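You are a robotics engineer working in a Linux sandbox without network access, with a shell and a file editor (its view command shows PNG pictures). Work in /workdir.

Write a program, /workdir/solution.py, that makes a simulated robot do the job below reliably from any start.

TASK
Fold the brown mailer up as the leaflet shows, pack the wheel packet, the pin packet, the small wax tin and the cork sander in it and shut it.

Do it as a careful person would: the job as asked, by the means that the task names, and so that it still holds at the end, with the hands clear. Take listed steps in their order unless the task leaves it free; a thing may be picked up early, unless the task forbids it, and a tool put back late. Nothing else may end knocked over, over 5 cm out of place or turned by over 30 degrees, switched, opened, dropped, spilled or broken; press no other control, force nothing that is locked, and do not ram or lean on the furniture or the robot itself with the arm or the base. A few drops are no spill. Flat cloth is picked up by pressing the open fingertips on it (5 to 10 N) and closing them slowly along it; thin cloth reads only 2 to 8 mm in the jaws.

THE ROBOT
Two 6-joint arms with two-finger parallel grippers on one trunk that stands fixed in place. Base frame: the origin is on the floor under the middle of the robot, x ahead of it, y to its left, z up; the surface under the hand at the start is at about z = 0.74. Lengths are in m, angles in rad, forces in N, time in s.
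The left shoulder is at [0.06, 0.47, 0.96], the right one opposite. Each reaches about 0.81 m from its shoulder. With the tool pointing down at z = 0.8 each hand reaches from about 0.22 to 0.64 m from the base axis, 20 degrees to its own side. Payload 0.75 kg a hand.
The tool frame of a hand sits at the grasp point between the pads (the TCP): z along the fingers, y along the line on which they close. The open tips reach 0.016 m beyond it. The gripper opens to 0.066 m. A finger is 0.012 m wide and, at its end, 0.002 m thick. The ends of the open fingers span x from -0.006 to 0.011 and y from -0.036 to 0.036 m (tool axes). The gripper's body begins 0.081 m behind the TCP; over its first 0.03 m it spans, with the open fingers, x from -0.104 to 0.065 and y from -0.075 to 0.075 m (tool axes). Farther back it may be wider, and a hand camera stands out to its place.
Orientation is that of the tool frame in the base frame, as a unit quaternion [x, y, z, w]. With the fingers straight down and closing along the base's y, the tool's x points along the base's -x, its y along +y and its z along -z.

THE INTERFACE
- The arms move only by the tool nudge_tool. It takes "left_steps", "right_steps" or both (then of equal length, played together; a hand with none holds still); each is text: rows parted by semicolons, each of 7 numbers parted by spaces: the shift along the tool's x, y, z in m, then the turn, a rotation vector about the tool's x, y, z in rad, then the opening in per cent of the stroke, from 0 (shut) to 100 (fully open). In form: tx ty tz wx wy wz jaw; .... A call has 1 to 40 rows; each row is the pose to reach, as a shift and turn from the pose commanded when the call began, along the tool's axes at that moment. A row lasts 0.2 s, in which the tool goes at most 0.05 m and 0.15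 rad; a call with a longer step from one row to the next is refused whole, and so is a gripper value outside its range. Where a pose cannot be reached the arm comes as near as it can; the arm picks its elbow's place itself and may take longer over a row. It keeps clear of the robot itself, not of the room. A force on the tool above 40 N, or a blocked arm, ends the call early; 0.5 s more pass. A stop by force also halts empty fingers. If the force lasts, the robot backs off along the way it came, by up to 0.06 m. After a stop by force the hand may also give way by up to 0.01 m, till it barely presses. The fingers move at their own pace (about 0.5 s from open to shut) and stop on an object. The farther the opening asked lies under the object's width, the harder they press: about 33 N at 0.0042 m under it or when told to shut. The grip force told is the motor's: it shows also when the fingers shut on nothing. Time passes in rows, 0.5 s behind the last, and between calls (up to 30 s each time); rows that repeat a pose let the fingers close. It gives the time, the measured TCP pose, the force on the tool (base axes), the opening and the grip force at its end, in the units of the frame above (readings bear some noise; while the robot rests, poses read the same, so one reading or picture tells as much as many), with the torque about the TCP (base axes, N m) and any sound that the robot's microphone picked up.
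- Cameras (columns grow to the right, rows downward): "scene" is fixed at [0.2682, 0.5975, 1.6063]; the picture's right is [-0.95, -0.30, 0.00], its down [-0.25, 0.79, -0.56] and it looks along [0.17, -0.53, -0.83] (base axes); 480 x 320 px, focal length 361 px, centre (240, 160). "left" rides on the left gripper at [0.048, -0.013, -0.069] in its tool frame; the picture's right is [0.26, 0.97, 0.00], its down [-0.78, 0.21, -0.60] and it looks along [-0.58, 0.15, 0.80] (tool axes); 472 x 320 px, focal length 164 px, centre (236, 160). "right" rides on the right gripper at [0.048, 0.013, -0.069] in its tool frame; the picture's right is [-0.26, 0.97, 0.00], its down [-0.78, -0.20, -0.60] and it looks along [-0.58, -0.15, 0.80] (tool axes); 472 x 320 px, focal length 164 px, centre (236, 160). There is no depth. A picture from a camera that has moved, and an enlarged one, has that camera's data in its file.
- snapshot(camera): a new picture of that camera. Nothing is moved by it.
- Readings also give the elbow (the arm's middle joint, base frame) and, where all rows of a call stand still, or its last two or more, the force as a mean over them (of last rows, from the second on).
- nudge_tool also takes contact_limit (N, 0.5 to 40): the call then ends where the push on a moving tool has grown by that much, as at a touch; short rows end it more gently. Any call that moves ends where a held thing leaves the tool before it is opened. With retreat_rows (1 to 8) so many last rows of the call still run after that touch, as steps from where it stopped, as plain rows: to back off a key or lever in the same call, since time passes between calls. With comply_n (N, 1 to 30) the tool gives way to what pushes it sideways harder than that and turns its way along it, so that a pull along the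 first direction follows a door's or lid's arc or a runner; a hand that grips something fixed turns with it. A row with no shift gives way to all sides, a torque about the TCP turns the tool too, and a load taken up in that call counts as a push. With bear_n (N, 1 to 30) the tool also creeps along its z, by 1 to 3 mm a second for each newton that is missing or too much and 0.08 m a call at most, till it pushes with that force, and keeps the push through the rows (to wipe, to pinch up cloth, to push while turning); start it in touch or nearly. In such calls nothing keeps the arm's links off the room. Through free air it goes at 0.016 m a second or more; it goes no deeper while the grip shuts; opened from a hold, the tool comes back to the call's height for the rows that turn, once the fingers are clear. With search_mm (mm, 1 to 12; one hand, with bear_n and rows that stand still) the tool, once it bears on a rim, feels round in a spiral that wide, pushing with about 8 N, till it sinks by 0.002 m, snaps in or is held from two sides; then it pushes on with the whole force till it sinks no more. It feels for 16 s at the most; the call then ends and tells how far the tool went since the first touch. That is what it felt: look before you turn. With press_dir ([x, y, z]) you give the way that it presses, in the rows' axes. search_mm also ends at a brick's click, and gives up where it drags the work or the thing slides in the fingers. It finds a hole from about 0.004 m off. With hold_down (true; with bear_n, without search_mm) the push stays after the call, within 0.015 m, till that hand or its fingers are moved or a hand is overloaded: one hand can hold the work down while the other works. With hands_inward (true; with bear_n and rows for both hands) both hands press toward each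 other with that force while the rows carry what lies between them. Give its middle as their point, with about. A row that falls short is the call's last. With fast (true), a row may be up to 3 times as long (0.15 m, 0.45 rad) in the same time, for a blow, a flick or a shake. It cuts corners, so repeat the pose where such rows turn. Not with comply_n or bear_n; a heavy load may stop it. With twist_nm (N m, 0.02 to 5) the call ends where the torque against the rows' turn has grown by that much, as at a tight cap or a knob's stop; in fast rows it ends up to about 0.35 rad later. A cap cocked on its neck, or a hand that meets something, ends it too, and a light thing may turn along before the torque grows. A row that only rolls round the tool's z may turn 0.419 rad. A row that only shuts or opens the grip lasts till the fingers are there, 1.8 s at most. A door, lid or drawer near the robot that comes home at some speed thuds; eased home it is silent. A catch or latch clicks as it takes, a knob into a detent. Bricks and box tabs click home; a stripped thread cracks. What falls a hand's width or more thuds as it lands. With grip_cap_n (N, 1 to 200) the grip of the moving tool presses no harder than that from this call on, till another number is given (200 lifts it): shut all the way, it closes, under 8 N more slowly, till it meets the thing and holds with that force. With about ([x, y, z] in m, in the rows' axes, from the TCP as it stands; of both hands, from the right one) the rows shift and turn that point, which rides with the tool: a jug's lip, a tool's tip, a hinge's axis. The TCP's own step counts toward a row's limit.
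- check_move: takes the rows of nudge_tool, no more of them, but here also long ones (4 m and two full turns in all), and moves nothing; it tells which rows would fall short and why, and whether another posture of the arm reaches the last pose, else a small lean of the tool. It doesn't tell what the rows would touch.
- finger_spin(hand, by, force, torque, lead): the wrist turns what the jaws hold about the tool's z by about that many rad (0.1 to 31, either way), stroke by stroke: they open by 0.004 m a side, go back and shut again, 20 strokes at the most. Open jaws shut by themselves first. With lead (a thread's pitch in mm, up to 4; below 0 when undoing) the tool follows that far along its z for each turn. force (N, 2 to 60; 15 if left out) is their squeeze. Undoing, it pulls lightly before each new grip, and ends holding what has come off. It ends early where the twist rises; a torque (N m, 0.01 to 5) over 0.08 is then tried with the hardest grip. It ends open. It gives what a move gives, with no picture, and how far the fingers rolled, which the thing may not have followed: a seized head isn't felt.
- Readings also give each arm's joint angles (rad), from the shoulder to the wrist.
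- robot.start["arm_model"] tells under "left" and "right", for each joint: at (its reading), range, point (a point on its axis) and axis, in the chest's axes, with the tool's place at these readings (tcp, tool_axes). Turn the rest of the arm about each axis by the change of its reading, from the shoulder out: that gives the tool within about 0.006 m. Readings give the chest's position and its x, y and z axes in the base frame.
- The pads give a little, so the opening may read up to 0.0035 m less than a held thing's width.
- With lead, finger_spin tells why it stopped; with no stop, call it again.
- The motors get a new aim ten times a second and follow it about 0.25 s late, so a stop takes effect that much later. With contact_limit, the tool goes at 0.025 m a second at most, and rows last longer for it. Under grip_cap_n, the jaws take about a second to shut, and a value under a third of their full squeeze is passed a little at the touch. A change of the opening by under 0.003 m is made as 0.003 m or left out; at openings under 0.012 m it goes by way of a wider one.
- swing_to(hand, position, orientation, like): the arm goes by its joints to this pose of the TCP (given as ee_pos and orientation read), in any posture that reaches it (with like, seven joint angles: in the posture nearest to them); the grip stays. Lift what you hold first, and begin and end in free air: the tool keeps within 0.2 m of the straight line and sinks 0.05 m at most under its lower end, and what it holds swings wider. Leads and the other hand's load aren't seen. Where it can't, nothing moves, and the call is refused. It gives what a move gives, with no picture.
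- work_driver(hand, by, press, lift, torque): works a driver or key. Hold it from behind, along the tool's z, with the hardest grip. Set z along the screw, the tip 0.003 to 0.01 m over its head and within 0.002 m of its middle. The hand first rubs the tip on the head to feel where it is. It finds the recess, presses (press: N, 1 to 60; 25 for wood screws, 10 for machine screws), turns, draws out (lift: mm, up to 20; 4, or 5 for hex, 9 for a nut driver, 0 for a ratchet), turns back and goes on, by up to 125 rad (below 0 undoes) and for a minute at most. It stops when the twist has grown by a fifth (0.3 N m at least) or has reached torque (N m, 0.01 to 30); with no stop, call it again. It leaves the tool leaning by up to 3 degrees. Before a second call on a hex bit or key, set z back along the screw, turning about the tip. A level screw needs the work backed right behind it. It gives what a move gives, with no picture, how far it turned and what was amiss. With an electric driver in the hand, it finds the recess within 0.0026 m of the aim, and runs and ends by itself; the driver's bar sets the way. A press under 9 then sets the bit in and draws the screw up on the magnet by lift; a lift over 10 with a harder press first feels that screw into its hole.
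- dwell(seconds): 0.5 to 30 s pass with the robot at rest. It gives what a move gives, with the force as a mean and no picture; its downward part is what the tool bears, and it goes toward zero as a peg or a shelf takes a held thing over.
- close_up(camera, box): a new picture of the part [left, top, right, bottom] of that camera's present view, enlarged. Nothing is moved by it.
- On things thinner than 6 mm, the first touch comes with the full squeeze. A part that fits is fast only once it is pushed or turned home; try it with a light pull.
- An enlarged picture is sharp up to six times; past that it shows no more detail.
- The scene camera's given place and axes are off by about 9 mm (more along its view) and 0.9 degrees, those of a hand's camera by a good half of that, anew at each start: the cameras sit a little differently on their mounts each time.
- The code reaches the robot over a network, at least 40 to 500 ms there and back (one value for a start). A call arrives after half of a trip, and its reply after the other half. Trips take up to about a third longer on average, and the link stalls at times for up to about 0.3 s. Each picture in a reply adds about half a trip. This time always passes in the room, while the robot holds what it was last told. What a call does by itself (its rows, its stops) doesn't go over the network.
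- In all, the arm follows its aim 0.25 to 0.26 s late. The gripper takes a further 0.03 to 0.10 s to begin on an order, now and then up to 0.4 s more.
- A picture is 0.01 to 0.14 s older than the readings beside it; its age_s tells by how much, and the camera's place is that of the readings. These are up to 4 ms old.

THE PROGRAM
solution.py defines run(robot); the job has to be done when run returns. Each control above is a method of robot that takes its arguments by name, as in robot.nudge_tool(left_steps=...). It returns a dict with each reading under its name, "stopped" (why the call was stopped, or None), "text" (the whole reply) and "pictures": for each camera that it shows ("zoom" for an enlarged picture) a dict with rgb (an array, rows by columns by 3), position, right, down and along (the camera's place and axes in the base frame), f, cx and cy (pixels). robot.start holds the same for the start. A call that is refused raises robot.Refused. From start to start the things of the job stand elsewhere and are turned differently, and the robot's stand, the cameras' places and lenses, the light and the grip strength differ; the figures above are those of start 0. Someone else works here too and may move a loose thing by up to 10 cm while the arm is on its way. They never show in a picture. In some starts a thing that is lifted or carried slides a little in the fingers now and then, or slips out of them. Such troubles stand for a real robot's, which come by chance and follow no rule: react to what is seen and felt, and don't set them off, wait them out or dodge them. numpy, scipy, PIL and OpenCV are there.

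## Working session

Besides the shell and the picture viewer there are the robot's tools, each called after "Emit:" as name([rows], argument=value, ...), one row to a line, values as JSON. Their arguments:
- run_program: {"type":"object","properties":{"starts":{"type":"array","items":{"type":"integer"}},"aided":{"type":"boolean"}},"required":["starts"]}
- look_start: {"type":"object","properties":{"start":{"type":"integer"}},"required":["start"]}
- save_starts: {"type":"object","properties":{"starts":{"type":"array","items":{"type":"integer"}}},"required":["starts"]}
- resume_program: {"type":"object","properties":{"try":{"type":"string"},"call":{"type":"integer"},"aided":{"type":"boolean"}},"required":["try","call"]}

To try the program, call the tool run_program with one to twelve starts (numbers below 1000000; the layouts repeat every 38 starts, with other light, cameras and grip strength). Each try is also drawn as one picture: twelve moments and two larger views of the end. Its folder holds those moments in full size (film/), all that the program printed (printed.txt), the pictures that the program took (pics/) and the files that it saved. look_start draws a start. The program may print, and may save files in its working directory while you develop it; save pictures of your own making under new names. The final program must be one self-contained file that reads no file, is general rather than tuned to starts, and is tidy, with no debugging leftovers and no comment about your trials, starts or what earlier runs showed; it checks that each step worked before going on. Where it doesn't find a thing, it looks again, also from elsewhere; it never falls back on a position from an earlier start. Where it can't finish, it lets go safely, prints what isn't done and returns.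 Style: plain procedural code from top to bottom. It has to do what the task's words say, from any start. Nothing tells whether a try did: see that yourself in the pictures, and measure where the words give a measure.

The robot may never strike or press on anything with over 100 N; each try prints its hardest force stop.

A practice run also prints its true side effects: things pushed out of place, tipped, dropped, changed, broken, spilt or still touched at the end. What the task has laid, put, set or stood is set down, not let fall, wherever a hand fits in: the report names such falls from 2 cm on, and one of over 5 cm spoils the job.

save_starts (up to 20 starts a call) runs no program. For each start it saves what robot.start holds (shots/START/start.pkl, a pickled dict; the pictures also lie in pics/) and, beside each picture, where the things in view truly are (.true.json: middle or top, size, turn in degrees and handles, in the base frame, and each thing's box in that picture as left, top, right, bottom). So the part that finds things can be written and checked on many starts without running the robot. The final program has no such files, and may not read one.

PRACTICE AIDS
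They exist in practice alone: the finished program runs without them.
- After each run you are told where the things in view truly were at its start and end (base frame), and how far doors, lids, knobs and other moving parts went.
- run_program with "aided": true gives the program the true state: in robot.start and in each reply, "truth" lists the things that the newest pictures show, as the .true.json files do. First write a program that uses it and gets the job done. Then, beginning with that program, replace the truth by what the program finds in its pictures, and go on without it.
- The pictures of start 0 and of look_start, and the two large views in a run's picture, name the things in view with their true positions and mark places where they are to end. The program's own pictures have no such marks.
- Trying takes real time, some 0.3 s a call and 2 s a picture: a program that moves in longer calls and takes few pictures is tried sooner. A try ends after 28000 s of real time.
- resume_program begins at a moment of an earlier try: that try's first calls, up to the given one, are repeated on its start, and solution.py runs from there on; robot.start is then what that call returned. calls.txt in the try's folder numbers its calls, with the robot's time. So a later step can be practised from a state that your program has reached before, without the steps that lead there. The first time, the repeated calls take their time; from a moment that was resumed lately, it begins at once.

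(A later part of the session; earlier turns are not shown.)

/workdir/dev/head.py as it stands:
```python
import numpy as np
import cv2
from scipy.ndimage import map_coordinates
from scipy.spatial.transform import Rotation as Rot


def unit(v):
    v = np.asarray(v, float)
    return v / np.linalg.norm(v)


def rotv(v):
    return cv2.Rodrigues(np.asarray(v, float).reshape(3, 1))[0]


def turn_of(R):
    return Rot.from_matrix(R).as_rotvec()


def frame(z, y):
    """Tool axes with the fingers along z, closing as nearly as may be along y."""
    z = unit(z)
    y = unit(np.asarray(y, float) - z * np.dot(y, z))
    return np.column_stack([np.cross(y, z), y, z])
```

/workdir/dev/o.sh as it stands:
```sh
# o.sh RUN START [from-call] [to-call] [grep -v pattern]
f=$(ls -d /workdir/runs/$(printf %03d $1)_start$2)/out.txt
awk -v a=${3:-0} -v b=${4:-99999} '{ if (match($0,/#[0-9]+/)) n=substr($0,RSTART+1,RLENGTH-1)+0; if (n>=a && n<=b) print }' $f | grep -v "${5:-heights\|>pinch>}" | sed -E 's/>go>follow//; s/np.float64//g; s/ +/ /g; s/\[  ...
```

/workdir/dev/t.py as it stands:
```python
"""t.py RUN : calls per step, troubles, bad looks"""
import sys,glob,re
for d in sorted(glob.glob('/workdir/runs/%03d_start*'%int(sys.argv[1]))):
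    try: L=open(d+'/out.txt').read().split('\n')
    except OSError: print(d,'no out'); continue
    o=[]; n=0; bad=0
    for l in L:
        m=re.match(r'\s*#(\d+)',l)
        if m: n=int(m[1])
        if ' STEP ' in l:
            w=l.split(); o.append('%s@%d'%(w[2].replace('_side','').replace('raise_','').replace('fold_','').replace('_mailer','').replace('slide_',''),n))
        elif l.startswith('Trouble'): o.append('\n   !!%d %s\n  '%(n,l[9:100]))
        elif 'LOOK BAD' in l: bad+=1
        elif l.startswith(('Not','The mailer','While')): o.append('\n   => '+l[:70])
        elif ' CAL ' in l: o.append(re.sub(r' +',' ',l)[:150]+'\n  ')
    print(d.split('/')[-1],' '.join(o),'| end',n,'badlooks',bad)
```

Emit:
run_program(starts=[42,8,10,11,12,13,14,15,16,17], aided=true)

```text
start 42: the program ran to its end; ended at 2180 s after 1205 calls; force stops 0; side effects: none; picture: runs/080_start42/film.png
truly, at the start (base frame, m): brown mailer middle [0.312, 0.186, 0.741], turned -65.0 degrees; wheel packet middle [0.342, -0.158, 0.765], turned 75.0 degrees; brown mailer inside top [0.315, 0.188, 0.743], turned -65.0 degrees; pin packet middle [0.413, -0.172, 0.765], turned 88.0 degrees; small wax tin middle [0.327, -0.251, 0.765], turned -9.0 degrees; cork sander middle [0.398, -0.262, 0.765], turned 69.0 degrees; goods board middle [0.368, -0.211, 0.748], turned -9.0 degrees; brown mailer right front ear middle [0.285, 0.047, 0.741], turned to -0.0 degrees (shut 90.0, open 0.0); brown mailer right outer wall middle [0.364, 0.076, 0.741], turned to -0.0 degrees (shut 90.0, open 0.0); brown mailer front wall middle [0.235, 0.15, 0.741], turned to 0.0 degrees (shut 90.0, open 0.0); brown mailer right wall top middle [0.378, 0.046, 0.741], turned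 to 0.0 degrees (shut 90.0, open 0.0); brown mailer right inner wall middle [0.392, 0.018, 0.741], turned to 0.0 degrees (shut 90.0, open 0.0); brown mailer right back ear middle [0.437, 0.119, 0.741], turned to 0.0 degrees (shut 90.0, open 0.0); brown mailer back wall middle [0.389, 0.223, 0.741], turned to -0.0 degrees (shut 90.0, open 0.0); brown mailer left front ear middle [0.186, 0.254, 0.741], turned to -0.0 degrees (shut 90.0, open 0.0); brown mailer left outer wall middle [0.259, 0.297, 0.741], turned to -0.0 degrees (shut 90.0, open 0.0)
truly, at the end (base frame, m): goods board middle [0.368, -0.211, 0.748], turned -9.0 degrees; brown mailer left wall top middle [0.404, 0.318, 0.799], turned to 92.9 degrees (shut 90.0, open 0.0); brown mailer left outer wall middle [0.403, 0.321, 0.771], turned to 89.5 degrees (shut 90.0, open 0.0); brown mailer left lid wing middle [0.405, 0.309, 0.776], turned to 91.6 degrees (shut 90.0, open 0.0); brown mailer lid middle [0.414, 0.228, 0.797], turned to 91.5 degrees (shut 90.0, open 0.0); brown mailer front wall middle [0.357, 0.222, 0.77], turned to 89.3 degrees (shut 90.0, open 0.0); brown mailer back wall middle [0.469, 0.234, 0.771], turned to 90.9 degrees (shut 90.0, open 0.0)
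truly, parts that move: brown mailer right front ear turns from 90 (shut) to 0 (open) degrees: -0 at the start, -57.3 to 114.9 on the way, 89.5 at the end; brown mailer right outer wall turns from 90 (shut) to 0 (open) degrees: -0 at the start, -3.2 to 90.4 on the way, 89.5 at the end; brown mailer front wall turns from 90 (shut) to 0 (open) degrees: 0 at the start, 0 to 156.2 on the way, 89.3 at the end; brown mailer right wall top turns from 90 (shut) to 0 (open) degrees: 0 at the start, -0.6 to 98.3 on the way, 94 at the end; brown mailer right inner wall turns from 90 (shut) to 0 (open) degrees: 0 at the start, -0.1 to 110.2 on the way, 85.3 at the end; brown mailer right back ear turns from 90 (shut) to 0 (open) degrees: 0 at the start, -22.4 to 153.1 on the way, 89.5 at the end; brown mailer back wall turns from 90 (shut) to 0 (open) degrees: -0 at the start, -0.1 to 153.9 on the way, 90.9 at the end; brown mailer left front ear turns from 90 (shut) to 0 (open) degrees: -0 at the start, -56.6 to 146.8 on the way, 89.5 at the end
Trouble: the blank would not slide into place
The mailer is folded, packed and shut.

start 8: the program ran to its end; ended at 2179 s after 1085 calls; force stops 0; side effects: none; picture: runs/080_start8/film.png
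truly, at the start (base frame, m): brown mailer middle [0.44, 0.244, 0.741], turned -92.0 degrees; wheel packet middle [0.411, -0.087, 0.765], turned 116.0 degrees; brown mailer inside top [0.444, 0.243, 0.743], turned -92.0 degrees; pin packet middle [0.473, -0.051, 0.765], turned 129.0 degrees; small wax tin middle [0.46, -0.167, 0.765], turned 32.0 degrees; cork sander middle [0.521, -0.129, 0.765], turned 110.0 degrees; brown mailer right front ear middle [0.352, 0.131, 0.741], turned to -0.0 degrees (shut 90.0, open 0.0); brown mailer front wall middle [0.355, 0.246, 0.741], turned to 0.0 degrees (shut 90.0, open 0.0); goods board middle [0.465, -0.11, 0.748], turned 32.0 degrees; brown mailer right outer wall middle [0.436, 0.121, 0.741], turned to -0.0 degrees (shut 90.0, open 0.0); brown mailer right wall top middle [0.435, 0.089, 0.741], turned to 0.0 degrees (shut 90.0, open 0.0); brown mailer right inner wall middle [0.434, 0.057, 0.741], turned to 0.0 degrees (shut 90.0, open 0.0); brown mailer left front ear middle [0.359, 0.361, 0.741], turned to -0.0 degrees (shut 90.0, open 0.0); brown mailer right back ear middle [0.521, 0.126, 0.741], turned to 0.0 degrees (shut 90.0, open 0.0); brown mailer back wall middle [0.525, 0.241, 0.741], turned to -0.0 degrees (shut 90.0, open 0.0); brown mailer left outer wall middle [0.444, 0.366, 0.741], turned to -0.0 degrees (shut 90.0, open 0.0)
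truly, at the end (base frame, m): brown mailer left wall top middle [0.416, 0.315, 0.799], turned to 91.6 degrees (shut 90.0, open 0.0); goods board middle [0.465, -0.11, 0.748], turned 32.0 degrees; brown mailer left outer wall middle [0.416, 0.318, 0.771], turned to 89.5 degrees (shut 90.0, open 0.0); brown mailer left inner wall middle [0.416, 0.311, 0.771], turned to 87.7 degrees (shut 90.0, open 0.0); brown mailer left lid wing middle [0.417, 0.307, 0.776], turned to 90.2 degrees (shut 90.0, open 0.0); brown mailer lid middle [0.422, 0.225, 0.797], turned to 91.5 degrees (shut 90.0, open 0.0); brown mailer front wall middle [0.365, 0.222, 0.77], turned to 89.3 degrees (shut 90.0, open 0.0); brown mailer back wall middle [0.477, 0.228, 0.771], turned to 91.0 degrees (shut 90.0, open 0.0)
truly, parts that move: brown mailer right front ear turns from 90 (shut) to 0 (open) degrees: -0 at the start, -29.3 to 118.6 on the way, 89.5 at the end; brown mailer front wall turns from 90 (shut) to 0 (open) degrees: 0 at the start, 0 to 156.6 on the way, 89.3 at the end; brown mailer right outer wall turns from 90 (shut) to 0 (open) degrees: -0 at the start, -3.6 to 90.4 on the way, 89.5 at the end; brown mailer right wall top turns from 90 (shut) to 0 (open) degrees: 0 at the start, -0.6 to 99.3 on the way, 93.7 at the end; brown mailer right inner wall turns from 90 (shut) to 0 (open) degrees: 0 at the start, -0.1 to 110.4 on the way, 85.6 at the end; brown mailer left front ear turns from 90 (shut) to 0 (open) degrees: -0 at the start, -57.2 to 147.9 on the way, 89.5 at the end; brown mailer right back ear turns from 90 (shut) to 0 (open) degrees: 0 at the start, -23.8 to 155.9 on the way, 89.5 at the end; brown mailer back wall turns from 90 (shut) to 0 (open) degrees: -0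 at the start, -0.2 to 154.3 on the way, 91 at the end
The mailer is folded, packed and shut.

start 10: the program ran to its end; ended at 2051 s after 1120 calls; force stops 0; side effects: none; picture: runs/080_start10/film.png
truly, at the start (base frame, m): brown mailer middle [0.294, 0.187, 0.741], turned -110.0 degrees; wheel packet middle [0.377, -0.09, 0.765], turned 78.0 degrees; brown mailer inside top [0.298, 0.186, 0.743], turned -110.0 degrees; pin packet middle [0.448, -0.1, 0.765], turned 91.0 degrees; small wax tin middle [0.367, -0.183, 0.765], turned -6.0 degrees; cork sander middle [0.438, -0.191, 0.765], turned 72.0 degrees; goods board middle [0.405, -0.141, 0.748], turned -6.0 degrees; brown mailer back wall middle [0.374, 0.157, 0.741], turned to -0.0 degrees (shut 90.0, open 0.0); brown mailer right back ear middle [0.333, 0.05, 0.741], turned to 0.0 degrees (shut 90.0, open 0.0); brown mailer right lid wing middle [0.418, 0.031, 0.741], turned to 0.0 degrees (shut 90.0, open 0.0); brown mailer right outer wall middle [0.252, 0.072, 0.741], turned to -0.0 degrees (shut 90.0, open 0.0); brown mailer right wall top middle [0.24, 0.042, 0.741], turned to 0.0 degrees (shut 90.0, open 0.0); brown mailer lid middle [0.453, 0.128, 0.741], turned to -0.0 degrees (shut 90.0, open 0.0); brown mailer front wall middle [0.214, 0.217, 0.741], turned to 0.0 degrees (shut 90.0, open 0.0); brown mailer right front ear middle [0.175, 0.109, 0.741], turned to -0.0 degrees (shut 90.0, open 0.0); brown mailer right inner wall middle [0.229, 0.012, 0.741], turned to 0.0 degrees (shut 90.0, open 0.0)
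truly, at the end (base frame, m): goods board middle [0.406, -0.141, 0.748], turned -6.0 degrees; brown mailer left wall top middle [0.397, 0.325, 0.799], turned to 92.1 degrees (shut 90.0, open 0.0); brown mailer left outer wall middle [0.397, 0.328, 0.771], turned to 89.5 degrees (shut 90.0, open 0.0); brown mailer left lid wing middle [0.399, 0.317, 0.776], turned to 89.4 degrees (shut 90.0, open 0.0); brown mailer lid middle [0.407, 0.235, 0.797], turned to 91.4 degrees (shut 90.0, open 0.0); brown mailer front wall middle [0.35, 0.229, 0.77], turned to 89.3 degrees (shut 90.0, open 0.0); brown mailer back wall middle [0.463, 0.241, 0.771], turned to 91.0 degrees (shut 90.0, open 0.0)
truly, parts that move: brown mailer back wall turns from 90 (shut) to 0 (open) degrees: -0 at the start, -0.1 to 155 on the way, 91 at the end; brown mailer right back ear turns from 90 (shut) to 0 (open) degrees: 0 at the start, -24.6 to 160.8 on the way, 89.5 at the end; brown mailer right lid wing turns from 90 (shut) to 0 (open) degrees: 0 at the start, 0 to 154.2 on the way, 88.9 at the end; brown mailer right outer wall turns from 90 (shut) to 0 (open) degrees: -0 at the start, -5.9 to 90.4 on the way, 89.5 at the end; brown mailer right wall top turns from 90 (shut) to 0 (open) degrees: 0 at the start, -0.5 to 99.3 on the way, 94 at the end; brown mailer lid turns from 90 (shut) to 0 (open) degrees: -0 at the start, -10.2 to 91.5 on the way, 91.4 at the end; brown mailer front wall turns from 90 (shut) to 0 (open) degrees: 0 at the start, 0 to 156.1 on the way, 89.3 at the end; brown mailer right front ear turns from 90 (shut) to 0 (open) degrees: -0 at the start, -56.8 to 117 on the way, 89.5 at the end
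The mailer is folded, packed and shut.

start 11: the program ran to its end; ended at 2327 s after 1160 calls; force stops 1, the hardest at 40 N; side effects: none; picture: runs/080_start11/film.png
truly, at the start (base frame, m): brown mailer middle [0.307, 0.224, 0.741], turned -97.0 degrees; wheel packet middle [0.338, -0.133, 0.765], turned 163.0 degrees; brown mailer inside top [0.311, 0.224, 0.743], turned -97.0 degrees; pin packet middle [0.354, -0.063, 0.765], turned 176.0 degrees; small wax tin middle [0.43, -0.151, 0.765], turned 79.0 degrees; cork sander middle [0.444, -0.08, 0.765], turned 157.0 degrees; goods board middle [0.392, -0.109, 0.748], turned 79.0 degrees; brown mailer right outer wall middle [0.293, 0.103, 0.741], turned to -0.0 degrees (shut 90.0, open 0.0); brown mailer right back ear middle [0.378, 0.101, 0.741], turned to 0.0 degrees (shut 90.0, open 0.0); brown mailer right wall top middle [0.29, 0.071, 0.741], turned to 0.0 degrees (shut 90.0, open 0.0); brown mailer back wall middle [0.393, 0.215, 0.741], turned to -0.0 degrees (shut 90.0, open 0.0); brown mailer right inner wall middle [0.286, 0.039, 0.741], turned to 0.0 degrees (shut 90.0, open 0.0); brown mailer right front ear middle [0.211, 0.12, 0.741], turned to -0.0 degrees (shut 90.0, open 0.0); brown mailer front wall middle [0.223, 0.234, 0.741], turned to 0.0 degrees (shut 90.0, open 0.0); brown mailer right lid wing middle [0.465, 0.102, 0.741], turned to 0.0 degrees (shut 90.0, open 0.0); brown mailer lid middle [0.476, 0.205, 0.741], turned to -0.0 degrees (shut 90.0, open 0.0)
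truly, at the end (base frame, m): goods board middle [0.392, -0.109, 0.748], turned 79.0 degrees; brown mailer left wall top middle [0.421, 0.315, 0.799], turned to 92.9 degrees (shut 90.0, open 0.0); brown mailer left outer wall middle [0.421, 0.318, 0.771], turned to 89.5 degrees (shut 90.0, open 0.0); brown mailer left lid wing middle [0.423, 0.306, 0.776], turned to 91.2 degrees (shut 90.0, open 0.0); brown mailer lid middle [0.429, 0.225, 0.797], turned to 91.4 degrees (shut 90.0, open 0.0); brown mailer front wall middle [0.372, 0.22, 0.77], turned to 89.3 degrees (shut 90.0, open 0.0); brown mailer back wall middle [0.485, 0.23, 0.771], turned to 91.0 degrees (shut 90.0, open 0.0)
truly, parts that move: brown mailer right outer wall turns from 90 (shut) to 0 (open) degrees: -0 at the start, -24.1 to 90.4 on the way, 89.5 at the end; brown mailer right back ear turns from 90 (shut) to 0 (open) degrees: 0 at the start, -23.6 to 155.7 on the way, 89.5 at the end; brown mailer right wall top turns from 90 (shut) to 0 (open) degrees: 0 at the start, -0.4 to 99 on the way, 93.6 at the end; brown mailer back wall turns from 90 (shut) to 0 (open) degrees: -0 at the start, -0.5 to 154.3 on the way, 91 at the end; brown mailer right inner wall turns from 90 (shut) to 0 (open) degrees: 0 at the start, 0 to 110.1 on the way, 85.7 at the end; brown mailer right front ear turns from 90 (shut) to 0 (open) degrees: -0 at the start, -57.9 to 120.8 on the way, 89.5 at the end; brown mailer front wall turns from 90 (shut) to 0 (open) degrees: 0 at the start, 0 to 156.4 on the way, 89.3 at the end; brown mailer right lid wing turns from 90 (shut) to 0 (open) degrees: 0 at the start, 0 to 153.4 on the way, 90.3 at the end
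Trouble: stopped in row 15 (left hand): the force on the tool passed its limit at 40 N (the readings are from after the stop); the commanded pose is now the measured one
The mailer is folded, packed and shut.

start 12: the program ran to its end; ended at 2052 s after 1116 calls; force stops 0; side effects: none; picture: runs/080_start12/film.png
truly, at the start (base frame, m): brown mailer middle [0.334, 0.33, 0.741], turned -108.0 degrees; wheel packet middle [0.386, -0.112, 0.765], turned -132.0 degrees; brown mailer inside top [0.338, 0.329, 0.743], turned -108.0 degrees; pin packet middle [0.329, -0.067, 0.765], turned -119.0 degrees; small wax tin middle [0.442, -0.036, 0.765], turned 144.0 degrees; cork sander middle [0.384, 0.007, 0.765], turned -138.0 degrees; goods board middle [0.387, -0.053, 0.748], turned 144.0 degrees; brown mailer back wall middle [0.415, 0.304, 0.741], turned to -0.0 degrees (shut 90.0, open 0.0); brown mailer right outer wall middle [0.296, 0.214, 0.741], turned to -0.0 degrees (shut 90.0, open 0.0); brown mailer front wall middle [0.253, 0.357, 0.741], turned to 0.0 degrees (shut 90.0, open 0.0); brown mailer right back ear middle [0.378, 0.195, 0.741], turned to 0.0 degrees (shut 90.0, open 0.0); brown mailer right wall top middle [0.286, 0.183, 0.741], turned to 0.0 degrees (shut 90.0, open 0.0); brown mailer right front ear middle [0.218, 0.247, 0.741], turned to -0.0 degrees (shut 90.0, open 0.0); brown mailer left outer wall middle [0.372, 0.447, 0.741], turned to -0.0 degrees (shut 90.0, open 0.0); brown mailer right inner wall middle [0.276, 0.153, 0.741], turned to 0.0 degrees (shut 90.0, open 0.0); brown mailer left back ear middle [0.449, 0.413, 0.741], turned to 0.0 degrees (shut 90.0, open 0.0)
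truly, at the end (base frame, m): brown mailer left wall top middle [0.403, 0.32, 0.799], turned to 92.4 degrees (shut 90.0, open 0.0); brown mailer left outer wall middle [0.403, 0.323, 0.771], turned to 89.5 degrees (shut 90.0, open 0.0); brown mailer left lid wing middle [0.404, 0.312, 0.776], turned to 89.1 degrees (shut 90.0, open 0.0); goods board middle [0.387, -0.053, 0.748], turned 144.0 degrees; brown mailer lid middle [0.409, 0.23, 0.797], turned to 91.4 degrees (shut 90.0, open 0.0); brown mailer front wall middle [0.352, 0.227, 0.77], turned to 89.3 degrees (shut 90.0, open 0.0); brown mailer back wall middle [0.465, 0.233, 0.771], turned to 91.0 degrees (shut 90.0, open 0.0)
truly, parts that move: brown mailer back wall turns from 90 (shut) to 0 (open) degrees: -0 at the start, -0.1 to 154 on the way, 91 at the end; brown mailer right outer wall turns from 90 (shut) to 0 (open) degrees: -0 at the start, -3.9 to 90.4 on the way, 89.5 at the end; brown mailer front wall turns from 90 (shut) to 0 (open) degrees: 0 at the start, -0.3 to 156.7 on the way, 89.3 at the end; brown mailer right back ear turns from 90 (shut) to 0 (open) degrees: 0 at the start, -22.5 to 157.3 on the way, 89.5 at the end; brown mailer right wall top turns from 90 (shut) to 0 (open) degrees: 0 at the start, -0.5 to 98.9 on the way, 91.9 at the end; brown mailer right front ear turns from 90 (shut) to 0 (open) degrees: -0 at the start, -58.6 to 119 on the way, 89.5 at the end; brown mailer left outer wall turns from 90 (shut) to 0 (open) degrees: -0 at the start, -0.1 to 90.4 on the way, 89.5 at the end; brown mailer right inner wall turns from 90 (shut) to 0 (open) degrees: 0 at the start, 0 to 110.8 on the way, 87.4 at the end
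The mailer is folded, packed and shut.

start 13: the program ran to its end; ended at 2412 s after 1322 calls; force stops 0; side effects: none; picture: runs/080_start13/film.png
truly, at the start (base frame, m): brown mailer middle [0.311, 0.157, 0.741], turned -60.0 degrees; wheel packet middle [0.323, -0.129, 0.765], turned 101.0 degrees; brown mailer inside top [0.315, 0.159, 0.743], turned -60.0 degrees; pin packet middle [0.392, -0.11, 0.765], turned 114.0 degrees; small wax tin middle [0.35, -0.219, 0.765], turned 17.0 degrees; cork sander middle [0.419, -0.198, 0.765], turned 95.0 degrees; brown mailer right outer wall middle [0.373, 0.051, 0.741], turned to -0.0 degrees (shut 90.0, open 0.0); brown mailer back wall middle [0.385, 0.2, 0.741], turned to -0.0 degrees (shut 90.0, open 0.0); brown mailer right back ear middle [0.442, 0.099, 0.741], turned to 0.0 degrees (shut 90.0, open 0.0); brown mailer right wall top middle [0.389, 0.023, 0.741], turned to 0.0 degrees (shut 90.0, open 0.0); brown mailer front wall middle [0.237, 0.114, 0.741], turned to 0.0 degrees (shut 90.0, open 0.0); brown mailer right front ear middle [0.296, 0.015, 0.741], turned to -0.0 degrees (shut 90.0, open 0.0); brown mailer right inner wall middle [0.405, -0.005, 0.741], turned to 0.0 degrees (shut 90.0, open 0.0); brown mailer lid middle [0.458, 0.242, 0.741], turned to -0.0 degrees (shut 90.0, open 0.0); brown mailer right lid wing middle [0.51, 0.153, 0.741], turned to 0.0 degrees (shut 90.0, open 0.0); brown mailer left outer wall middle [0.25, 0.263, 0.741], turned to -0.0 degrees (shut 90.0, open 0.0)
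truly, at the end (base frame, m): goods board middle [0.369, -0.165, 0.748], turned 17.0 degrees; brown mailer left wall top middle [0.407, 0.305, 0.799], turned to 92.3 degrees (shut 90.0, open 0.0); brown mailer left outer wall middle [0.407, 0.308, 0.771], turned to 89.5 degrees (shut 90.0, open 0.0); brown mailer left lid wing middle [0.409, 0.297, 0.776], turned to 89.3 degrees (shut 90.0, open 0.0); brown mailer lid middle [0.418, 0.215, 0.797], turned to 91.5 degrees (shut 90.0, open 0.0); brown mailer front wall middle [0.36, 0.209, 0.77], turned to 89.3 degrees (shut 90.0, open 0.0); brown mailer back wall middle [0.473, 0.221, 0.771], turned to 90.9 degrees (shut 90.0, open 0.0)
truly, parts that move: brown mailer right outer wall turns from 90 (shut) to 0 (open) degrees: -0 at the start, -3.3 to 90.4 on the way, 89.5 at the end; brown mailer back wall turns from 90 (shut) to 0 (open) degrees: -0 at the start, -0.1 to 154.3 on the way, 90.9 at the end; brown mailer right back ear turns from 90 (shut) to 0 (open) degrees: 0 at the start, -23.3 to 155.2 on the way, 89.5 at the end; brown mailer right wall top turns from 90 (shut) to 0 (open) degrees: 0 at the start, -0.5 to 98.5 on the way, 93.3 at the end; brown mailer front wall turns from 90 (shut) to 0 (open) degrees: 0 at the start, -0.1 to 155.8 on the way, 89.3 at the end; brown mailer right front ear turns from 90 (shut) to 0 (open) degrees: -0 at the start, -28.3 to 119 on the way, 89.5 at the end; brown mailer right inner wall turns from 90 (shut) to 0 (open) degrees: 0 at the start, 0 to 111.9 on the way, 86 at the end; brown mailer lid turns from 90 (shut) to 0 (open) degrees: -0 at the start, -11 to 91.5 on the way, 91.5 at the end
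Trouble: the blank would not slide into place
Trouble: the blank would not slide into place
The mailer is folded, packed and shut.

start 14: the program ran to its end; ended at 1112 s after 714 calls; force stops 0; side effects: none; picture: runs/080_start14/film.png
truly, at the start (base frame, m): brown mailer middle [0.351, 0.218, 0.741], turned -63.0 degrees; wheel packet middle [0.473, -0.106, 0.765], turned -6.0 degrees; brown mailer inside top [0.355, 0.22, 0.743], turned -63.0 degrees; pin packet middle [0.471, -0.178, 0.765], turned 7.0 degrees; small wax tin middle [0.379, -0.106, 0.765], turned -90.0 degrees; cork sander middle [0.379, -0.178, 0.765], turned -12.0 degrees; goods board middle [0.425, -0.14, 0.748], turned -90.0 degrees; brown mailer back wall middle [0.427, 0.257, 0.741], turned to -0.0 degrees (shut 90.0, open 0.0); brown mailer front wall middle [0.275, 0.18, 0.741], turned to 0.0 degrees (shut 90.0, open 0.0); brown mailer right outer wall middle [0.406, 0.109, 0.741], turned to -0.0 degrees (shut 90.0, open 0.0); brown mailer right back ear middle [0.478, 0.154, 0.741], turned to 0.0 degrees (shut 90.0, open 0.0); brown mailer right front ear middle [0.328, 0.078, 0.741], turned to -0.0 degrees (shut 90.0, open 0.0); brown mailer left outer wall middle [0.296, 0.328, 0.741], turned to -0.0 degrees (shut 90.0, open 0.0); brown mailer right wall top middle [0.421, 0.08, 0.741], turned to 0.0 degrees (shut 90.0, open 0.0); brown mailer left back ear middle [0.374, 0.359, 0.741], turned to 0.0 degrees (shut 90.0, open 0.0); brown mailer left front ear middle [0.224, 0.283, 0.741], turned to -0.0 degrees (shut 90.0, open 0.0)
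truly, at the end (base frame, m): brown mailer middle [0.338, 0.307, 0.742], turned -73.0 degrees; wheel packet middle [0.473, -0.106, 0.765], turned -6.0 degrees; brown mailer inside top [0.342, 0.308, 0.743], turned -73.0 degrees; pin packet middle [0.471, -0.178, 0.765], turned 7.0 degrees; small wax tin middle [0.379, -0.106, 0.765], turned -90.0 degrees; cork sander middle [0.379, -0.178, 0.765], turned -12.0 degrees; brown mailer left inner wall middle [0.285, 0.486, 0.742], turned to -0.0 degrees (shut 90.0, open 0.0); brown mailer left wall top middle [0.294, 0.455, 0.742], turned to 0.0 degrees (shut 90.0, open 0.0); brown mailer left back ear middle [0.386, 0.441, 0.742], turned to 0.1 degrees (shut 90.0, open 0.0); brown mailer left outer wall middle [0.303, 0.424, 0.742], turned to 0.0 degrees (shut 90.0, open 0.0); goods board middle [0.425, -0.14, 0.748], turned -90.0 degrees; brown mailer left lid wing middle [0.472, 0.454, 0.742], turned to 0.3 degrees (shut 90.0, open 0.0); brown mailer left front ear middle [0.224, 0.393, 0.742], turned to 0.0 degrees (shut 90.0, open 0.0); brown mailer back wall middle [0.42, 0.331, 0.742], turned to -0.0 degrees (shut 90.0, open 0.0); brown mailer lid middle [0.5, 0.355, 0.742], turned to 0.0 degrees (shut 90.0, open 0.0); brown mailer front wall middle [0.256, 0.282, 0.742], turned to 0.1 degrees (shut 90.0, open 0.0)
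truly, parts that move: brown mailer back wall turns from 90 (shut) to 0 (open) degrees: -0 at the start, -0.1 to -0 on the way, -0 at the end; brown mailer front wall turns from 90 (shut) to 0 (open) degrees: 0 at the start, 0 to 0.2 on the way, 0.1 at the end; brown mailer right outer wall turns from 90 (shut) to 0 (open) degrees: -0 at the start, -0 to 0.1 on the way, 0 at the end; brown mailer right back ear turns from 90 (shut) to 0 (open) degrees: 0 at the start, 0 to 0 on the way, 0 at the end; brown mailer right front ear turns from 90 (shut) to 0 (open) degrees: -0 at the start, -0 to -0 on the way, -0 at the end; brown mailer left outer wall turns from 90 (shut) to 0 (open) degrees: -0 at the start, -0 to -0 on the way, 0 at the end; brown mailer right wall top turns from 90 (shut) to 0 (open) degrees: 0 at the start, 0 to 0 on the way, 0 at the end; brown mailer left back ear turns from 90 (shut) to 0 (open) degrees: 0 at the start, 0 to 0.1 on the way, 0.1 at the end
Trouble: the blank would not slide into place
Trouble: the blank would not slide into place
Trouble: the blank would not slide into place
Trouble: the blank would not slide into place
Trouble: the blank would not slide into place
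Not done: slide the blank into place; raise the back wall; raise the front wall; fold the left ears in; raise the left outer wall; roll the left inner wall over; turn the mailer round; fold the right ears in; raise the right outer wall; roll the right inner wall over; make room beside the mailer; pack the small wax tin; pack the pin packet; pack the wheel packet; pack the cork sander; bring the mailer back; fold the right wing; turn the mailer back; fold the left wing; fold the flap; shut the lid

start 15: the program ran to its end; ended at 2205 s after 1127 calls; force stops 0; side effects: none; picture: runs/080_start15/film.png
truly, at the start (base frame, m): brown mailer middle [0.373, 0.309, 0.741], turned -96.0 degrees; wheel packet middle [0.47, -0.016, 0.765], turned -2.0 degrees; brown mailer inside top [0.377, 0.309, 0.743], turned -96.0 degrees; pin packet middle [0.473, -0.088, 0.765], turned 11.0 degrees; small wax tin middle [0.376, -0.024, 0.765], turned -86.0 degrees; cork sander middle [0.382, -0.095, 0.765], turned -8.0 degrees; goods board middle [0.425, -0.054, 0.748], turned -86.0 degrees; brown mailer right outer wall middle [0.36, 0.188, 0.741], turned to -0.0 degrees (shut 90.0, open 0.0); brown mailer right front ear middle [0.277, 0.204, 0.741], turned to -0.0 degrees (shut 90.0, open 0.0); brown mailer right wall top middle [0.357, 0.155, 0.741], turned to 0.0 degrees (shut 90.0, open 0.0); brown mailer front wall middle [0.289, 0.319, 0.741], turned to 0.0 degrees (shut 90.0, open 0.0); brown mailer right back ear middle [0.445, 0.186, 0.741], turned to 0.0 degrees (shut 90.0, open 0.0); brown mailer right inner wall middle [0.353, 0.124, 0.741], turned to 0.0 degrees (shut 90.0, open 0.0); brown mailer back wall middle [0.458, 0.3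, 0.741], turned to -0.0 degrees (shut 90.0, open 0.0); brown mailer right lid wing middle [0.532, 0.188, 0.741], turned to 0.0 degrees (shut 90.0, open 0.0); brown mailer left outer wall middle [0.386, 0.431, 0.741], turned to -0.0 degrees (shut 90.0, open 0.0)
truly, at the end (base frame, m): brown mailer left wall top middle [0.413, 0.317, 0.799], turned to 92.5 degrees (shut 90.0, open 0.0); brown mailer left outer wall middle [0.412, 0.321, 0.771], turned to 89.5 degrees (shut 90.0, open 0.0); brown mailer left lid wing middle [0.415, 0.309, 0.776], turned to 91.8 degrees (shut 90.0, open 0.0); goods board middle [0.425, -0.054, 0.748], turned -86.0 degrees; brown mailer lid middle [0.426, 0.228, 0.797], turned to 91.5 degrees (shut 90.0, open 0.0); brown mailer front wall middle [0.369, 0.22, 0.77], turned to 89.3 degrees (shut 90.0, open 0.0); brown mailer back wall middle [0.48, 0.236, 0.771], turned to 91.0 degrees (shut 90.0, open 0.0)
truly, parts that move: brown mailer right outer wall turns from 90 (shut) to 0 (open) degrees: -0 at the start, -3.2 to 90.4 on the way, 89.5 at the end; brown mailer right front ear turns from 90 (shut) to 0 (open) degrees: -0 at the start, -28.3 to 119.3 on the way, 89.5 at the end; brown mailer right wall top turns from 90 (shut) to 0 (open) degrees: 0 at the start, -0.5 to 99.4 on the way, 94.2 at the end; brown mailer front wall turns from 90 (shut) to 0 (open) degrees: 0 at the start, 0 to 156.1 on the way, 89.3 at the end; brown mailer right back ear turns from 90 (shut) to 0 (open) degrees: 0 at the start, -23.3 to 159.6 on the way, 89.5 at the end; brown mailer right inner wall turns from 90 (shut) to 0 (open) degrees: 0 at the start, -0.1 to 110.3 on the way, 85.1 at the end; brown mailer back wall turns from 90 (shut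) to 0 (open) degrees: -0 at the start, -0.1 to 154.1 on the way, 91 at the end; brown mailer right lid wing turns from 90 (shut) to 0 (open) degrees: 0 at the start, 0 to 157.3 on the way, 90.3 at the end
The mailer is folded, packed and shut.

start 16: the program ran to its end; ended at 2157 s after 1155 calls; force stops 0; side effects: none; picture: runs/080_start16/film.png
truly, at the start (base frame, m): brown mailer middle [0.341, 0.218, 0.741], turned -107.0 degrees; wheel packet middle [0.399, -0.135, 0.765], turned 178.0 degrees; brown mailer inside top [0.345, 0.217, 0.743], turned -107.0 degrees; pin packet middle [0.396, -0.063, 0.765], turned -169.0 degrees; small wax tin middle [0.493, -0.129, 0.765], turned 94.0 degrees; cork sander middle [0.488, -0.057, 0.765], turned 172.0 degrees; goods board middle [0.445, -0.098, 0.748], turned 94.0 degrees; brown mailer back wall middle [0.423, 0.193, 0.741], turned to -0.0 degrees (shut 90.0, open 0.0); brown mailer front wall middle [0.26, 0.242, 0.741], turned to 0.0 degrees (shut 90.0, open 0.0); brown mailer right inner wall middle [0.288, 0.039, 0.741], turned to 0.0 degrees (shut 90.0, open 0.0); brown mailer right outer wall middle [0.306, 0.1, 0.741], turned to -0.0 degrees (shut 90.0, open 0.0); brown mailer right back ear middle [0.389, 0.084, 0.741], turned to 0.0 degrees (shut 90.0, open 0.0); brown mailer left outer wall middle [0.376, 0.335, 0.741], turned to -0.0 degrees (shut 90.0, open 0.0); brown mailer left back ear middle [0.455, 0.304, 0.741], turned to 0.0 degrees (shut 90.0, open 0.0); brown mailer lid middle [0.504, 0.169, 0.741], turned to -0.0 degrees (shut 90.0, open 0.0); brown mailer right wall top middle [0.297, 0.069, 0.741], turned to 0.0 degrees (shut 90.0, open 0.0)
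truly, at the end (base frame, m): brown mailer left wall top middle [0.401, 0.308, 0.799], turned to 92.7 degrees (shut 90.0, open 0.0); goods board middle [0.445, -0.098, 0.748], turned 94.0 degrees; brown mailer left outer wall middle [0.401, 0.312, 0.771], turned to 89.5 degrees (shut 90.0, open 0.0); brown mailer left lid wing middle [0.403, 0.301, 0.776], turned to 88.9 degrees (shut 90.0, open 0.0); brown mailer lid middle [0.415, 0.219, 0.797], turned to 91.4 degrees (shut 90.0, open 0.0); brown mailer front wall middle [0.358, 0.211, 0.77], turned to 89.3 degrees (shut 90.0, open 0.0); brown mailer back wall middle [0.47, 0.227, 0.771], turned to 91.0 degrees (shut 90.0, open 0.0)
truly, parts that move: brown mailer back wall turns from 90 (shut) to 0 (open) degrees: -0 at the start, -0 to 154.2 on the way, 91 at the end; brown mailer front wall turns from 90 (shut) to 0 (open) degrees: 0 at the start, 0 to 156 on the way, 89.3 at the end; brown mailer right inner wall turns from 90 (shut) to 0 (open) degrees: 0 at the start, 0 to 110.5 on the way, 85.1 at the end; brown mailer right outer wall turns from 90 (shut) to 0 (open) degrees: -0 at the start, -3.1 to 90.4 on the way, 89.6 at the end; brown mailer right back ear turns from 90 (shut) to 0 (open) degrees: 0 at the start, -23.2 to 157.9 on the way, 89.5 at the end; brown mailer left outer wall turns from 90 (shut) to 0 (open) degrees: -0 at the start, -0.2 to 90.4 on the way, 89.5 at the end; brown mailer left back ear turns from 90 (shut) to 0 (open) degrees: 0 at the start, -54.7 to 144.4 on the way, 89.5 at the end; brown mailer lid turns from 90 (shut) to 0 (open) degrees: -0 at the start, -9.8 to 91.5 on the way, 91.4 at the end
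The mailer is folded, packed and shut.

start 17: the program ran to its end; ended at 2077 s after 1131 calls; force stops 0; side effects: none; picture: runs/080_start17/film.png
truly, at the start (base frame, m): brown mailer middle [0.288, 0.194, 0.741], turned -106.0 degrees; wheel packet middle [0.457, -0.198, 0.765], turned -80.0 degrees; brown mailer inside top [0.292, 0.193, 0.743], turned -106.0 degrees; pin packet middle [0.387, -0.215, 0.765], turned -67.0 degrees; small wax tin middle [0.432, -0.107, 0.765], turned -164.0 degrees; cork sander middle [0.363, -0.127, 0.765], turned -86.0 degrees; brown mailer back wall middle [0.371, 0.17, 0.741], turned to -0.0 degrees (shut 90.0, open 0.0); brown mailer lid middle [0.451, 0.147, 0.741], turned to -0.0 degrees (shut 90.0, open 0.0); brown mailer right lid wing middle [0.424, 0.048, 0.741], turned to 0.0 degrees (shut 90.0, open 0.0); brown mailer right back ear middle [0.338, 0.06, 0.741], turned to 0.0 degrees (shut 90.0, open 0.0); brown mailer tuck flap middle [0.529, 0.126, 0.741], turned to -0.0 degrees (shut 90.0, open 0.0); brown mailer left lid wing middle [0.48, 0.247, 0.741], turned to 0.0 degrees (shut 90.0, open 0.0); brown mailer right outer wall middle [0.255, 0.076, 0.741], turned to -0.0 degrees (shut 90.0, open 0.0); brown mailer left back ear middle [0.401, 0.281, 0.741], turned to 0.0 degrees (shut 90.0, open 0.0); brown mailer right wall top middle [0.246, 0.045, 0.741], turned to 0.0 degrees (shut 90.0, open 0.0); brown mailer right inner wall middle [0.237, 0.014, 0.741], turned to 0.0 degrees (shut 90.0, open 0.0)
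truly, at the end (base frame, m): goods board middle [0.411, -0.161, 0.748], turned -164.0 degrees; brown mailer left wall top middle [0.401, 0.314, 0.799], turned to 92.6 degrees (shut 90.0, open 0.0); brown mailer left inner wall middle [0.401, 0.31, 0.771], turned to 86.7 degrees (shut 90.0, open 0.0); brown mailer lid middle [0.409, 0.224, 0.797], turned to 91.5 degrees (shut 90.0, open 0.0); brown mailer front wall middle [0.351, 0.22, 0.77], turned to 89.3 degrees (shut 90.0, open 0.0); brown mailer tuck flap middle [0.354, 0.22, 0.769], turned to 88.1 degrees (shut 90.0, open 0.0); brown mailer back wall middle [0.464, 0.228, 0.771], turned to 90.9 degrees (shut 90.0, open 0.0)
truly, parts that move: brown mailer back wall turns from 90 (shut) to 0 (open) degrees: -0 at the start, -0.1 to 154.6 on the way, 90.9 at the end; brown mailer lid turns from 90 (shut) to 0 (open) degrees: -0 at the start, -10.2 to 91.5 on the way, 91.5 at the end; brown mailer right lid wing turns from 90 (shut) to 0 (open) degrees: 0 at the start, 0 to 155.4 on the way, 89 at the end; brown mailer right back ear turns from 90 (shut) to 0 (open) degrees: 0 at the start, -24.1 to 157.4 on the way, 89.5 at the end; brown mailer tuck flap turns from 90 (shut) to 0 (open) degrees: -0 at the start, -1.9 to 120.1 on the way, 88.1 at the end; brown mailer left lid wing turns from 90 (shut) to 0 (open) degrees: 0 at the start, 0 to 154.4 on the way, 90.7 at the end; brown mailer right outer wall turns from 90 (shut) to 0 (open) degrees: -0 at the start, -2.3 to 90.4 on the way, 89.5 at the end; brown mailer left back ear turns from 90 (shut) to 0 (open) degrees: 0 at the start, -55.3 to 149 on the way, 89.5 at the end
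The mailer is folded, packed and shut.
```

```bash
cd /workdir && python3 dev/t.py 80 | sed -E 's/CAL.*t0//'
```

```text
080_start10 #59  [-1.7 -0.3 0.1 5.1 -0. -0.3] [ 0.9 0.6 -0.2 -3. 0.5 -0.8]
   blank@59 wall@91 wall@192 ears@290 start@333 finish@360 move@429 ears@454 start@491 finish@518 move@579 pack@603 pack@672 pack@743 pack@833 move@904 wing@925 move@978 wing@1003 crease_flap@1048 shut_lid@1084 
   => The mailer is folded, packed and shut. | end 1117 badlooks 1
080_start11 #60  [ 1.1 -0.3 0.5 -3.6 1.2 0.4] [ 0. -0.2 0.2 1.3 0.2 -4.2]
   blank@60 wall@94 wall@195 ears@327 start@365 finish@392 
   !!434 stopped in row 15 (left hand): the force on the tool passed its limit at 40 N (the readings
   move@492 ears@517 start@560 finish@587 move@650 pack@674 pack@743 pack@813 pack@884 move@954 wing@975 move@1022 wing@1048 crease_flap@1094 shut_lid@1128 
   => The mailer is folded, packed and shut. | end 1157 badlooks 3
080_start12 #60  [-0.2 -0.2 0.1 1.1 0.1 1.7] [-0.1 0.2 -0.4 0.8 0.5 -2.5]
   blank@60 wall@77 wall@181 ears@281 start@334 finish@361 move@431 ears@456 start@494 finish@522 move@584 pack@609 pack@696 pack@768 pack@839 move@908 wing@929 move@974 wing@1000 crease_flap@1042 shut_lid@1078 
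   => The mailer is folded, packed and shut. | end 1113 badlooks 3
080_start13 #59  [-0.7 -0.1 0.2 -0.5 2.5 -1. ] [ 0.5 -0.3 0.5 1.4 -2. -0.2]
   blank@59 
   !!177 the blank would not slide into place
   
   !!304 the blank would not slide into place
   wall@313 wall@414 ears@515 start@555 finish@582 move@656 ears@682 start@720 finish@747 move@806 pack@830 pack@899 pack@970 pack@1040 move@1110 wing@1131 move@1182 wing@1208 crease_flap@1250 shut_lid@1288 
   => The mailer is folded, packed and shut. | end 1319 badlooks 1
080_start14 #60  [ 1. 0.1 -0.2 -0.8 -1.6 3. ] [-0.5 0. 0.3 -0.3 0.1 0.7]
   blank@60 
   !!179 the blank would not slide into place
   
   !!309 the blank would not slide into place
   
   !!441 the blank would not slide into place
   
   !!578 the blank would not slide into place
   
   !!708 the blank would not slide into place
   
   => Not done: slide the blank into place; raise the back wall; raise the f | end 708 badlooks 4
080_start15 #60  [ 1.2 0.5 -0.7 -1.9 -0.3 -3.7] [-0.8 0.5 -0.6 0.3 2.8 1.7]
   blank@60 wall@77 wall@219 ears@321 start@357 finish@385 move@461 ears@486 start@526 finish@554 move@618 pack@643 pack@712 pack@782 pack@851 move@922 wing@943 move@984 wing@1011 crease_flap@1057 shut_lid@1091 
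   => The mailer is folded, packed and shut. | end 1124 badlooks 4
080_start16 #60  [ 0.4 0.1 -0.2 -1.9 1.5 -1.4] [ 1.1 0.2 -0.4 -1.3 -0. 1.6]
   blank@60 wall@93 wall@199 ears@328 start@382 finish@409 move@482 ears@508 start@549 finish@576 move@644 pack@669 pack@738 pack@808 pack@877 move@948 wing@969 move@1012 wing@1039 crease_flap@1081 shut_lid@1121 
   => The mailer is folded, packed and shut. | end 1152 badlooks 2
080_start17 #60  [-0.8 0. -0.3 1.8 0.1 -1.8] [ 0.6 0.4 -0.3 -1.5 -0.6 -2.9]
   blank@60 wall@92 wall@195 ears@294 start@333 finish@361 move@435 ears@460 start@501 finish@528 move@588 pack@612 pack@696 pack@767 pack@837 move@907 wing@928 move@975 wing@1001 crease_flap@1048 shut_lid@1090 
   => The mailer is folded, packed and shut. | end 1128 badlooks 4
080_start42 #59  [-0.4 -0.2 0.4 1.6 -0.3 0.7] [-1.4 -0.2 -0.2 2.2 3.7 1.8]
   blank@59 
   !!180 the blank would not slide into place
   wall@189 wall@294 ears@395 start@435 finish@463 move@533 ears@558 start@601 finish@629 move@686 pack@710 pack@779 pack@850 pack@921 move@992 wing@1013 move@1060 wing@1086 crease_flap@1134 shut_lid@1171 
   => The mailer is folded, packed and shut. | end 1202 badlooks 1
080_start8 #60  [-0.5 -0.3 0.2 1.4 1.7 2.2] [ 1.6 0.6 -1.1 -3.1 1.3 3.9]
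   blank@60 wall@76 wall@182 ears@283 start@340 finish@367 move@429 ears@454 start@489 finish@516 move@577 pack@601 pack@670 pack@740 pack@810 move@879 wing@900 move@941 wing@967 crease_flap@1009 shut_lid@1047 
   => The mailer is folded, packed and shut. | end 1081 badlooks 3
```

```bash
cd /workdir; W=120 dev/o.sh 80 14 60 180 'away' | grep -v '^#.*BAD'; echo; W=120 dev/o.sh 80 13 59 130 'away'; echo; W=150 dev/o.sh 80 11 424 440
```

```text
#60 CAL 0.355 0.215 -63.6 | box -4 -2 -0 y1 t0 [1. 0.1 -0.2 -0.8 -1.6 3. ] [-0.5 0. 0.3 -0.3 0.1 0.7]
#60 STEP slide_blank 0.32480147417525895
 #68 carry>follow l [-144.3 30.7 3.7] F6,0,10 g65.9 | box -84 19 -0 y-5 t0 
#76 LOOK ok (420, 20) 0.339 0.298 -69.5 | box -3 -3 1 y1 t0 
 #85 carry>follow l [-29.4 167.5 2.9] F-5,-6,6 g65.9 | box -5 -2 -0 y-0 t0 
#93 LOOK ok (419, 12) 0.340 0.299 -70.4 | box -4 -4 1 y0 t0 
 #101 carry>follow l [-31.1 167.1 2.8] F-4,-7,8 g65.9 | box -4 -2 1 y0 t0 
#109 LOOK ok (426, 12) 0.342 0.300 -70.7 | box -4 -4 1 y1 t0 
 #118 carry>follow l [-30.6 166.7 2.8] F-1,0,15 g65.9 | box -3 -3 1 y-0 t0 
#126 LOOK ok (423, 18) 0.342 0.300 -71.1 | box -4 -5 1 y1 t0 
 #135 carry>follow l [-31.6 165.1 3. ] F1,5,12 g65.9 | box -4 -3 1 y0 t0 
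#143 LOOK ok (421, 13) 0.342 0.300 -71.5 | box -4 -4 1 y0 t0 
 #153 carry>follow l [-31.4 167. 3.4] F2,4,12 g65.9 | box -4 -1 1 y0 t0 
#161 LOOK ok (427, 15) 0.344 0.302 -71.9 | box -4 -4 1 y1 t0 
 #171 carry>follow l [-31. 165.4 3.9] F0,0,11 g65.9 | box -3 -2 1 y1 t0 
#179 LOOK ok (429, 18) 0.345 0.302 -71.7 | box -4 -4 1 y1 t0 
Trouble: the blank would not slide into place

#59 CAL 0.307 0.160 -58.9 | box 5 2 -0 y-1 t0 [-0.7 -0.1 0.2 -0.5 2.5 -1. ] [0.5 -0.3 0.5 1.4 -2. -0.2]
#59 STEP slide_blank 0.31
 #68 carry>follow l [-170.7 93.8 3. ] F7,-1,11 g66.1 | box -96 78 -0 y-7 t0 
#76 LOOK ok (489, 32) 0.317 0.290 -65.0 | box 7 4 1 y-1 t0 
 #85 carry>follow l [-68.3 183. 3.8] F6,1,9 g66.1 | box -19 20 1 y0 t0 
#93 LOOK ok (458, 42) 0.318 0.323 -63.6 | box 7 4 1 y-1 t0 
 #102 carry>follow l [11.6 168. 2.7] F-6,-3,7 g66.1 | box 29 5 1 y-7 t0 
#110 LOOK ok (535, 25) 0.328 0.303 -69.8 | box 6 5 1 y-1 t0 
 #120 carry>follow l [-29.4 166.5 2.6] F-6,-3,13 g66.1 | box 6 7 1 y-2 t0 
#128 LOOK ok (545, 27) 0.328 0.304 -70.8 | box 6 5 1 y-1 t0 

 #424 squeeze_side>press>bear>follow l [-90.4 44. 24.3] F1,-5,14 g11.4 | box -1 7 -0 y0 t0 innerL=106 topL=74 outerR=-0 
 #425 squeeze_side>press>follow l [-90.4 43.8 24.3] F0,0,13 g11.5 | box -1 7 -0 y0 t0 
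 #426 squeeze_side>press>bear>follow l [-90.8 43.4 21.8] F7,4,28 g8.7 | box -1 6 6 y0 t3 innerR=6 innerL=112 topL=68 topR=3 outerR=-13 
 #427 squeeze_side>press>follow l [-90.8 42.8 22.9] F3,11,16 g8.7 | box -1 6 7 y0 t4 
 #428 squeeze_side>press>bear>follow l [-91.9 42.8 17.1] F1,1,17 g11.5 | box -2 6 -0 y0 t0 innerR=0 topL=70 topR=-0 outerR=-0 back=84 
 #429 squeeze_side>press>follow l [-91.9 42.6 16.8] F-3,4,17 g12.0 | box -2 6 -0 y0 t0 innerL=109 
 #430 squeeze_side>press>bear>follow l [-91.4 42. 22. ] F13,4,31 g9.3 | box -1 4 13 y-1 t7 innerR=11 innerL=105 topL=75 topR=6 outerR=-24 
 #431 squeeze_side>press>follow l [-91.4 41.8 22.3] F6,14,21 g9.2 | box -1 4 13 y-1 t7 
 #432 squeeze_side>press>bear>follow l [-94.7 40.7 14.1] F0,0,22 g12.3 | box -4 3 -0 y-1 t0 innerR=0 innerL=101 topL=79 topR=-0 outerR=-0 
 #433 squeeze_side>press>follow l [-94.6 40.4 13.8] F-3,4,21 g12.3 | box -4 3 -0 y-1 t0 
 #434 squeeze_side>press>bear>follow l [-94.3 40.3 21.3] F0,-2,10 g9.2 | box -5 3 11 y-1 t6 innerR=8 topR=6 outerR=-20 back=88 heard: click, click row
Trouble: the force on the tool passed its limit at 40 N (the readings are from after the stop); the commanded pose is now the measured one
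 #436 settle l [-94.6 40.5 21.5] F1,0,13 g9.0 | box -5 3 11 y-1 t6 outerR=-18 
 #437 draw_back>grip l [-93.8 41.1 22. ] F1,0,14 g21.0 | box -6 3 9 y-1 t4 innerR=3 innerL=99 topR=2 outerR=-12 
 #438 draw_back>away l [-93.8 0. 71.9] F-2,2,-4 g21.0 | box -8 -8 3 y-1 t1 outerR=-5 
 #439 park>travel l [-175.1 -221.4 239.4] F0,0,-4 g21.0 | box -8 -8 3 y-1 t1 front=88 
```

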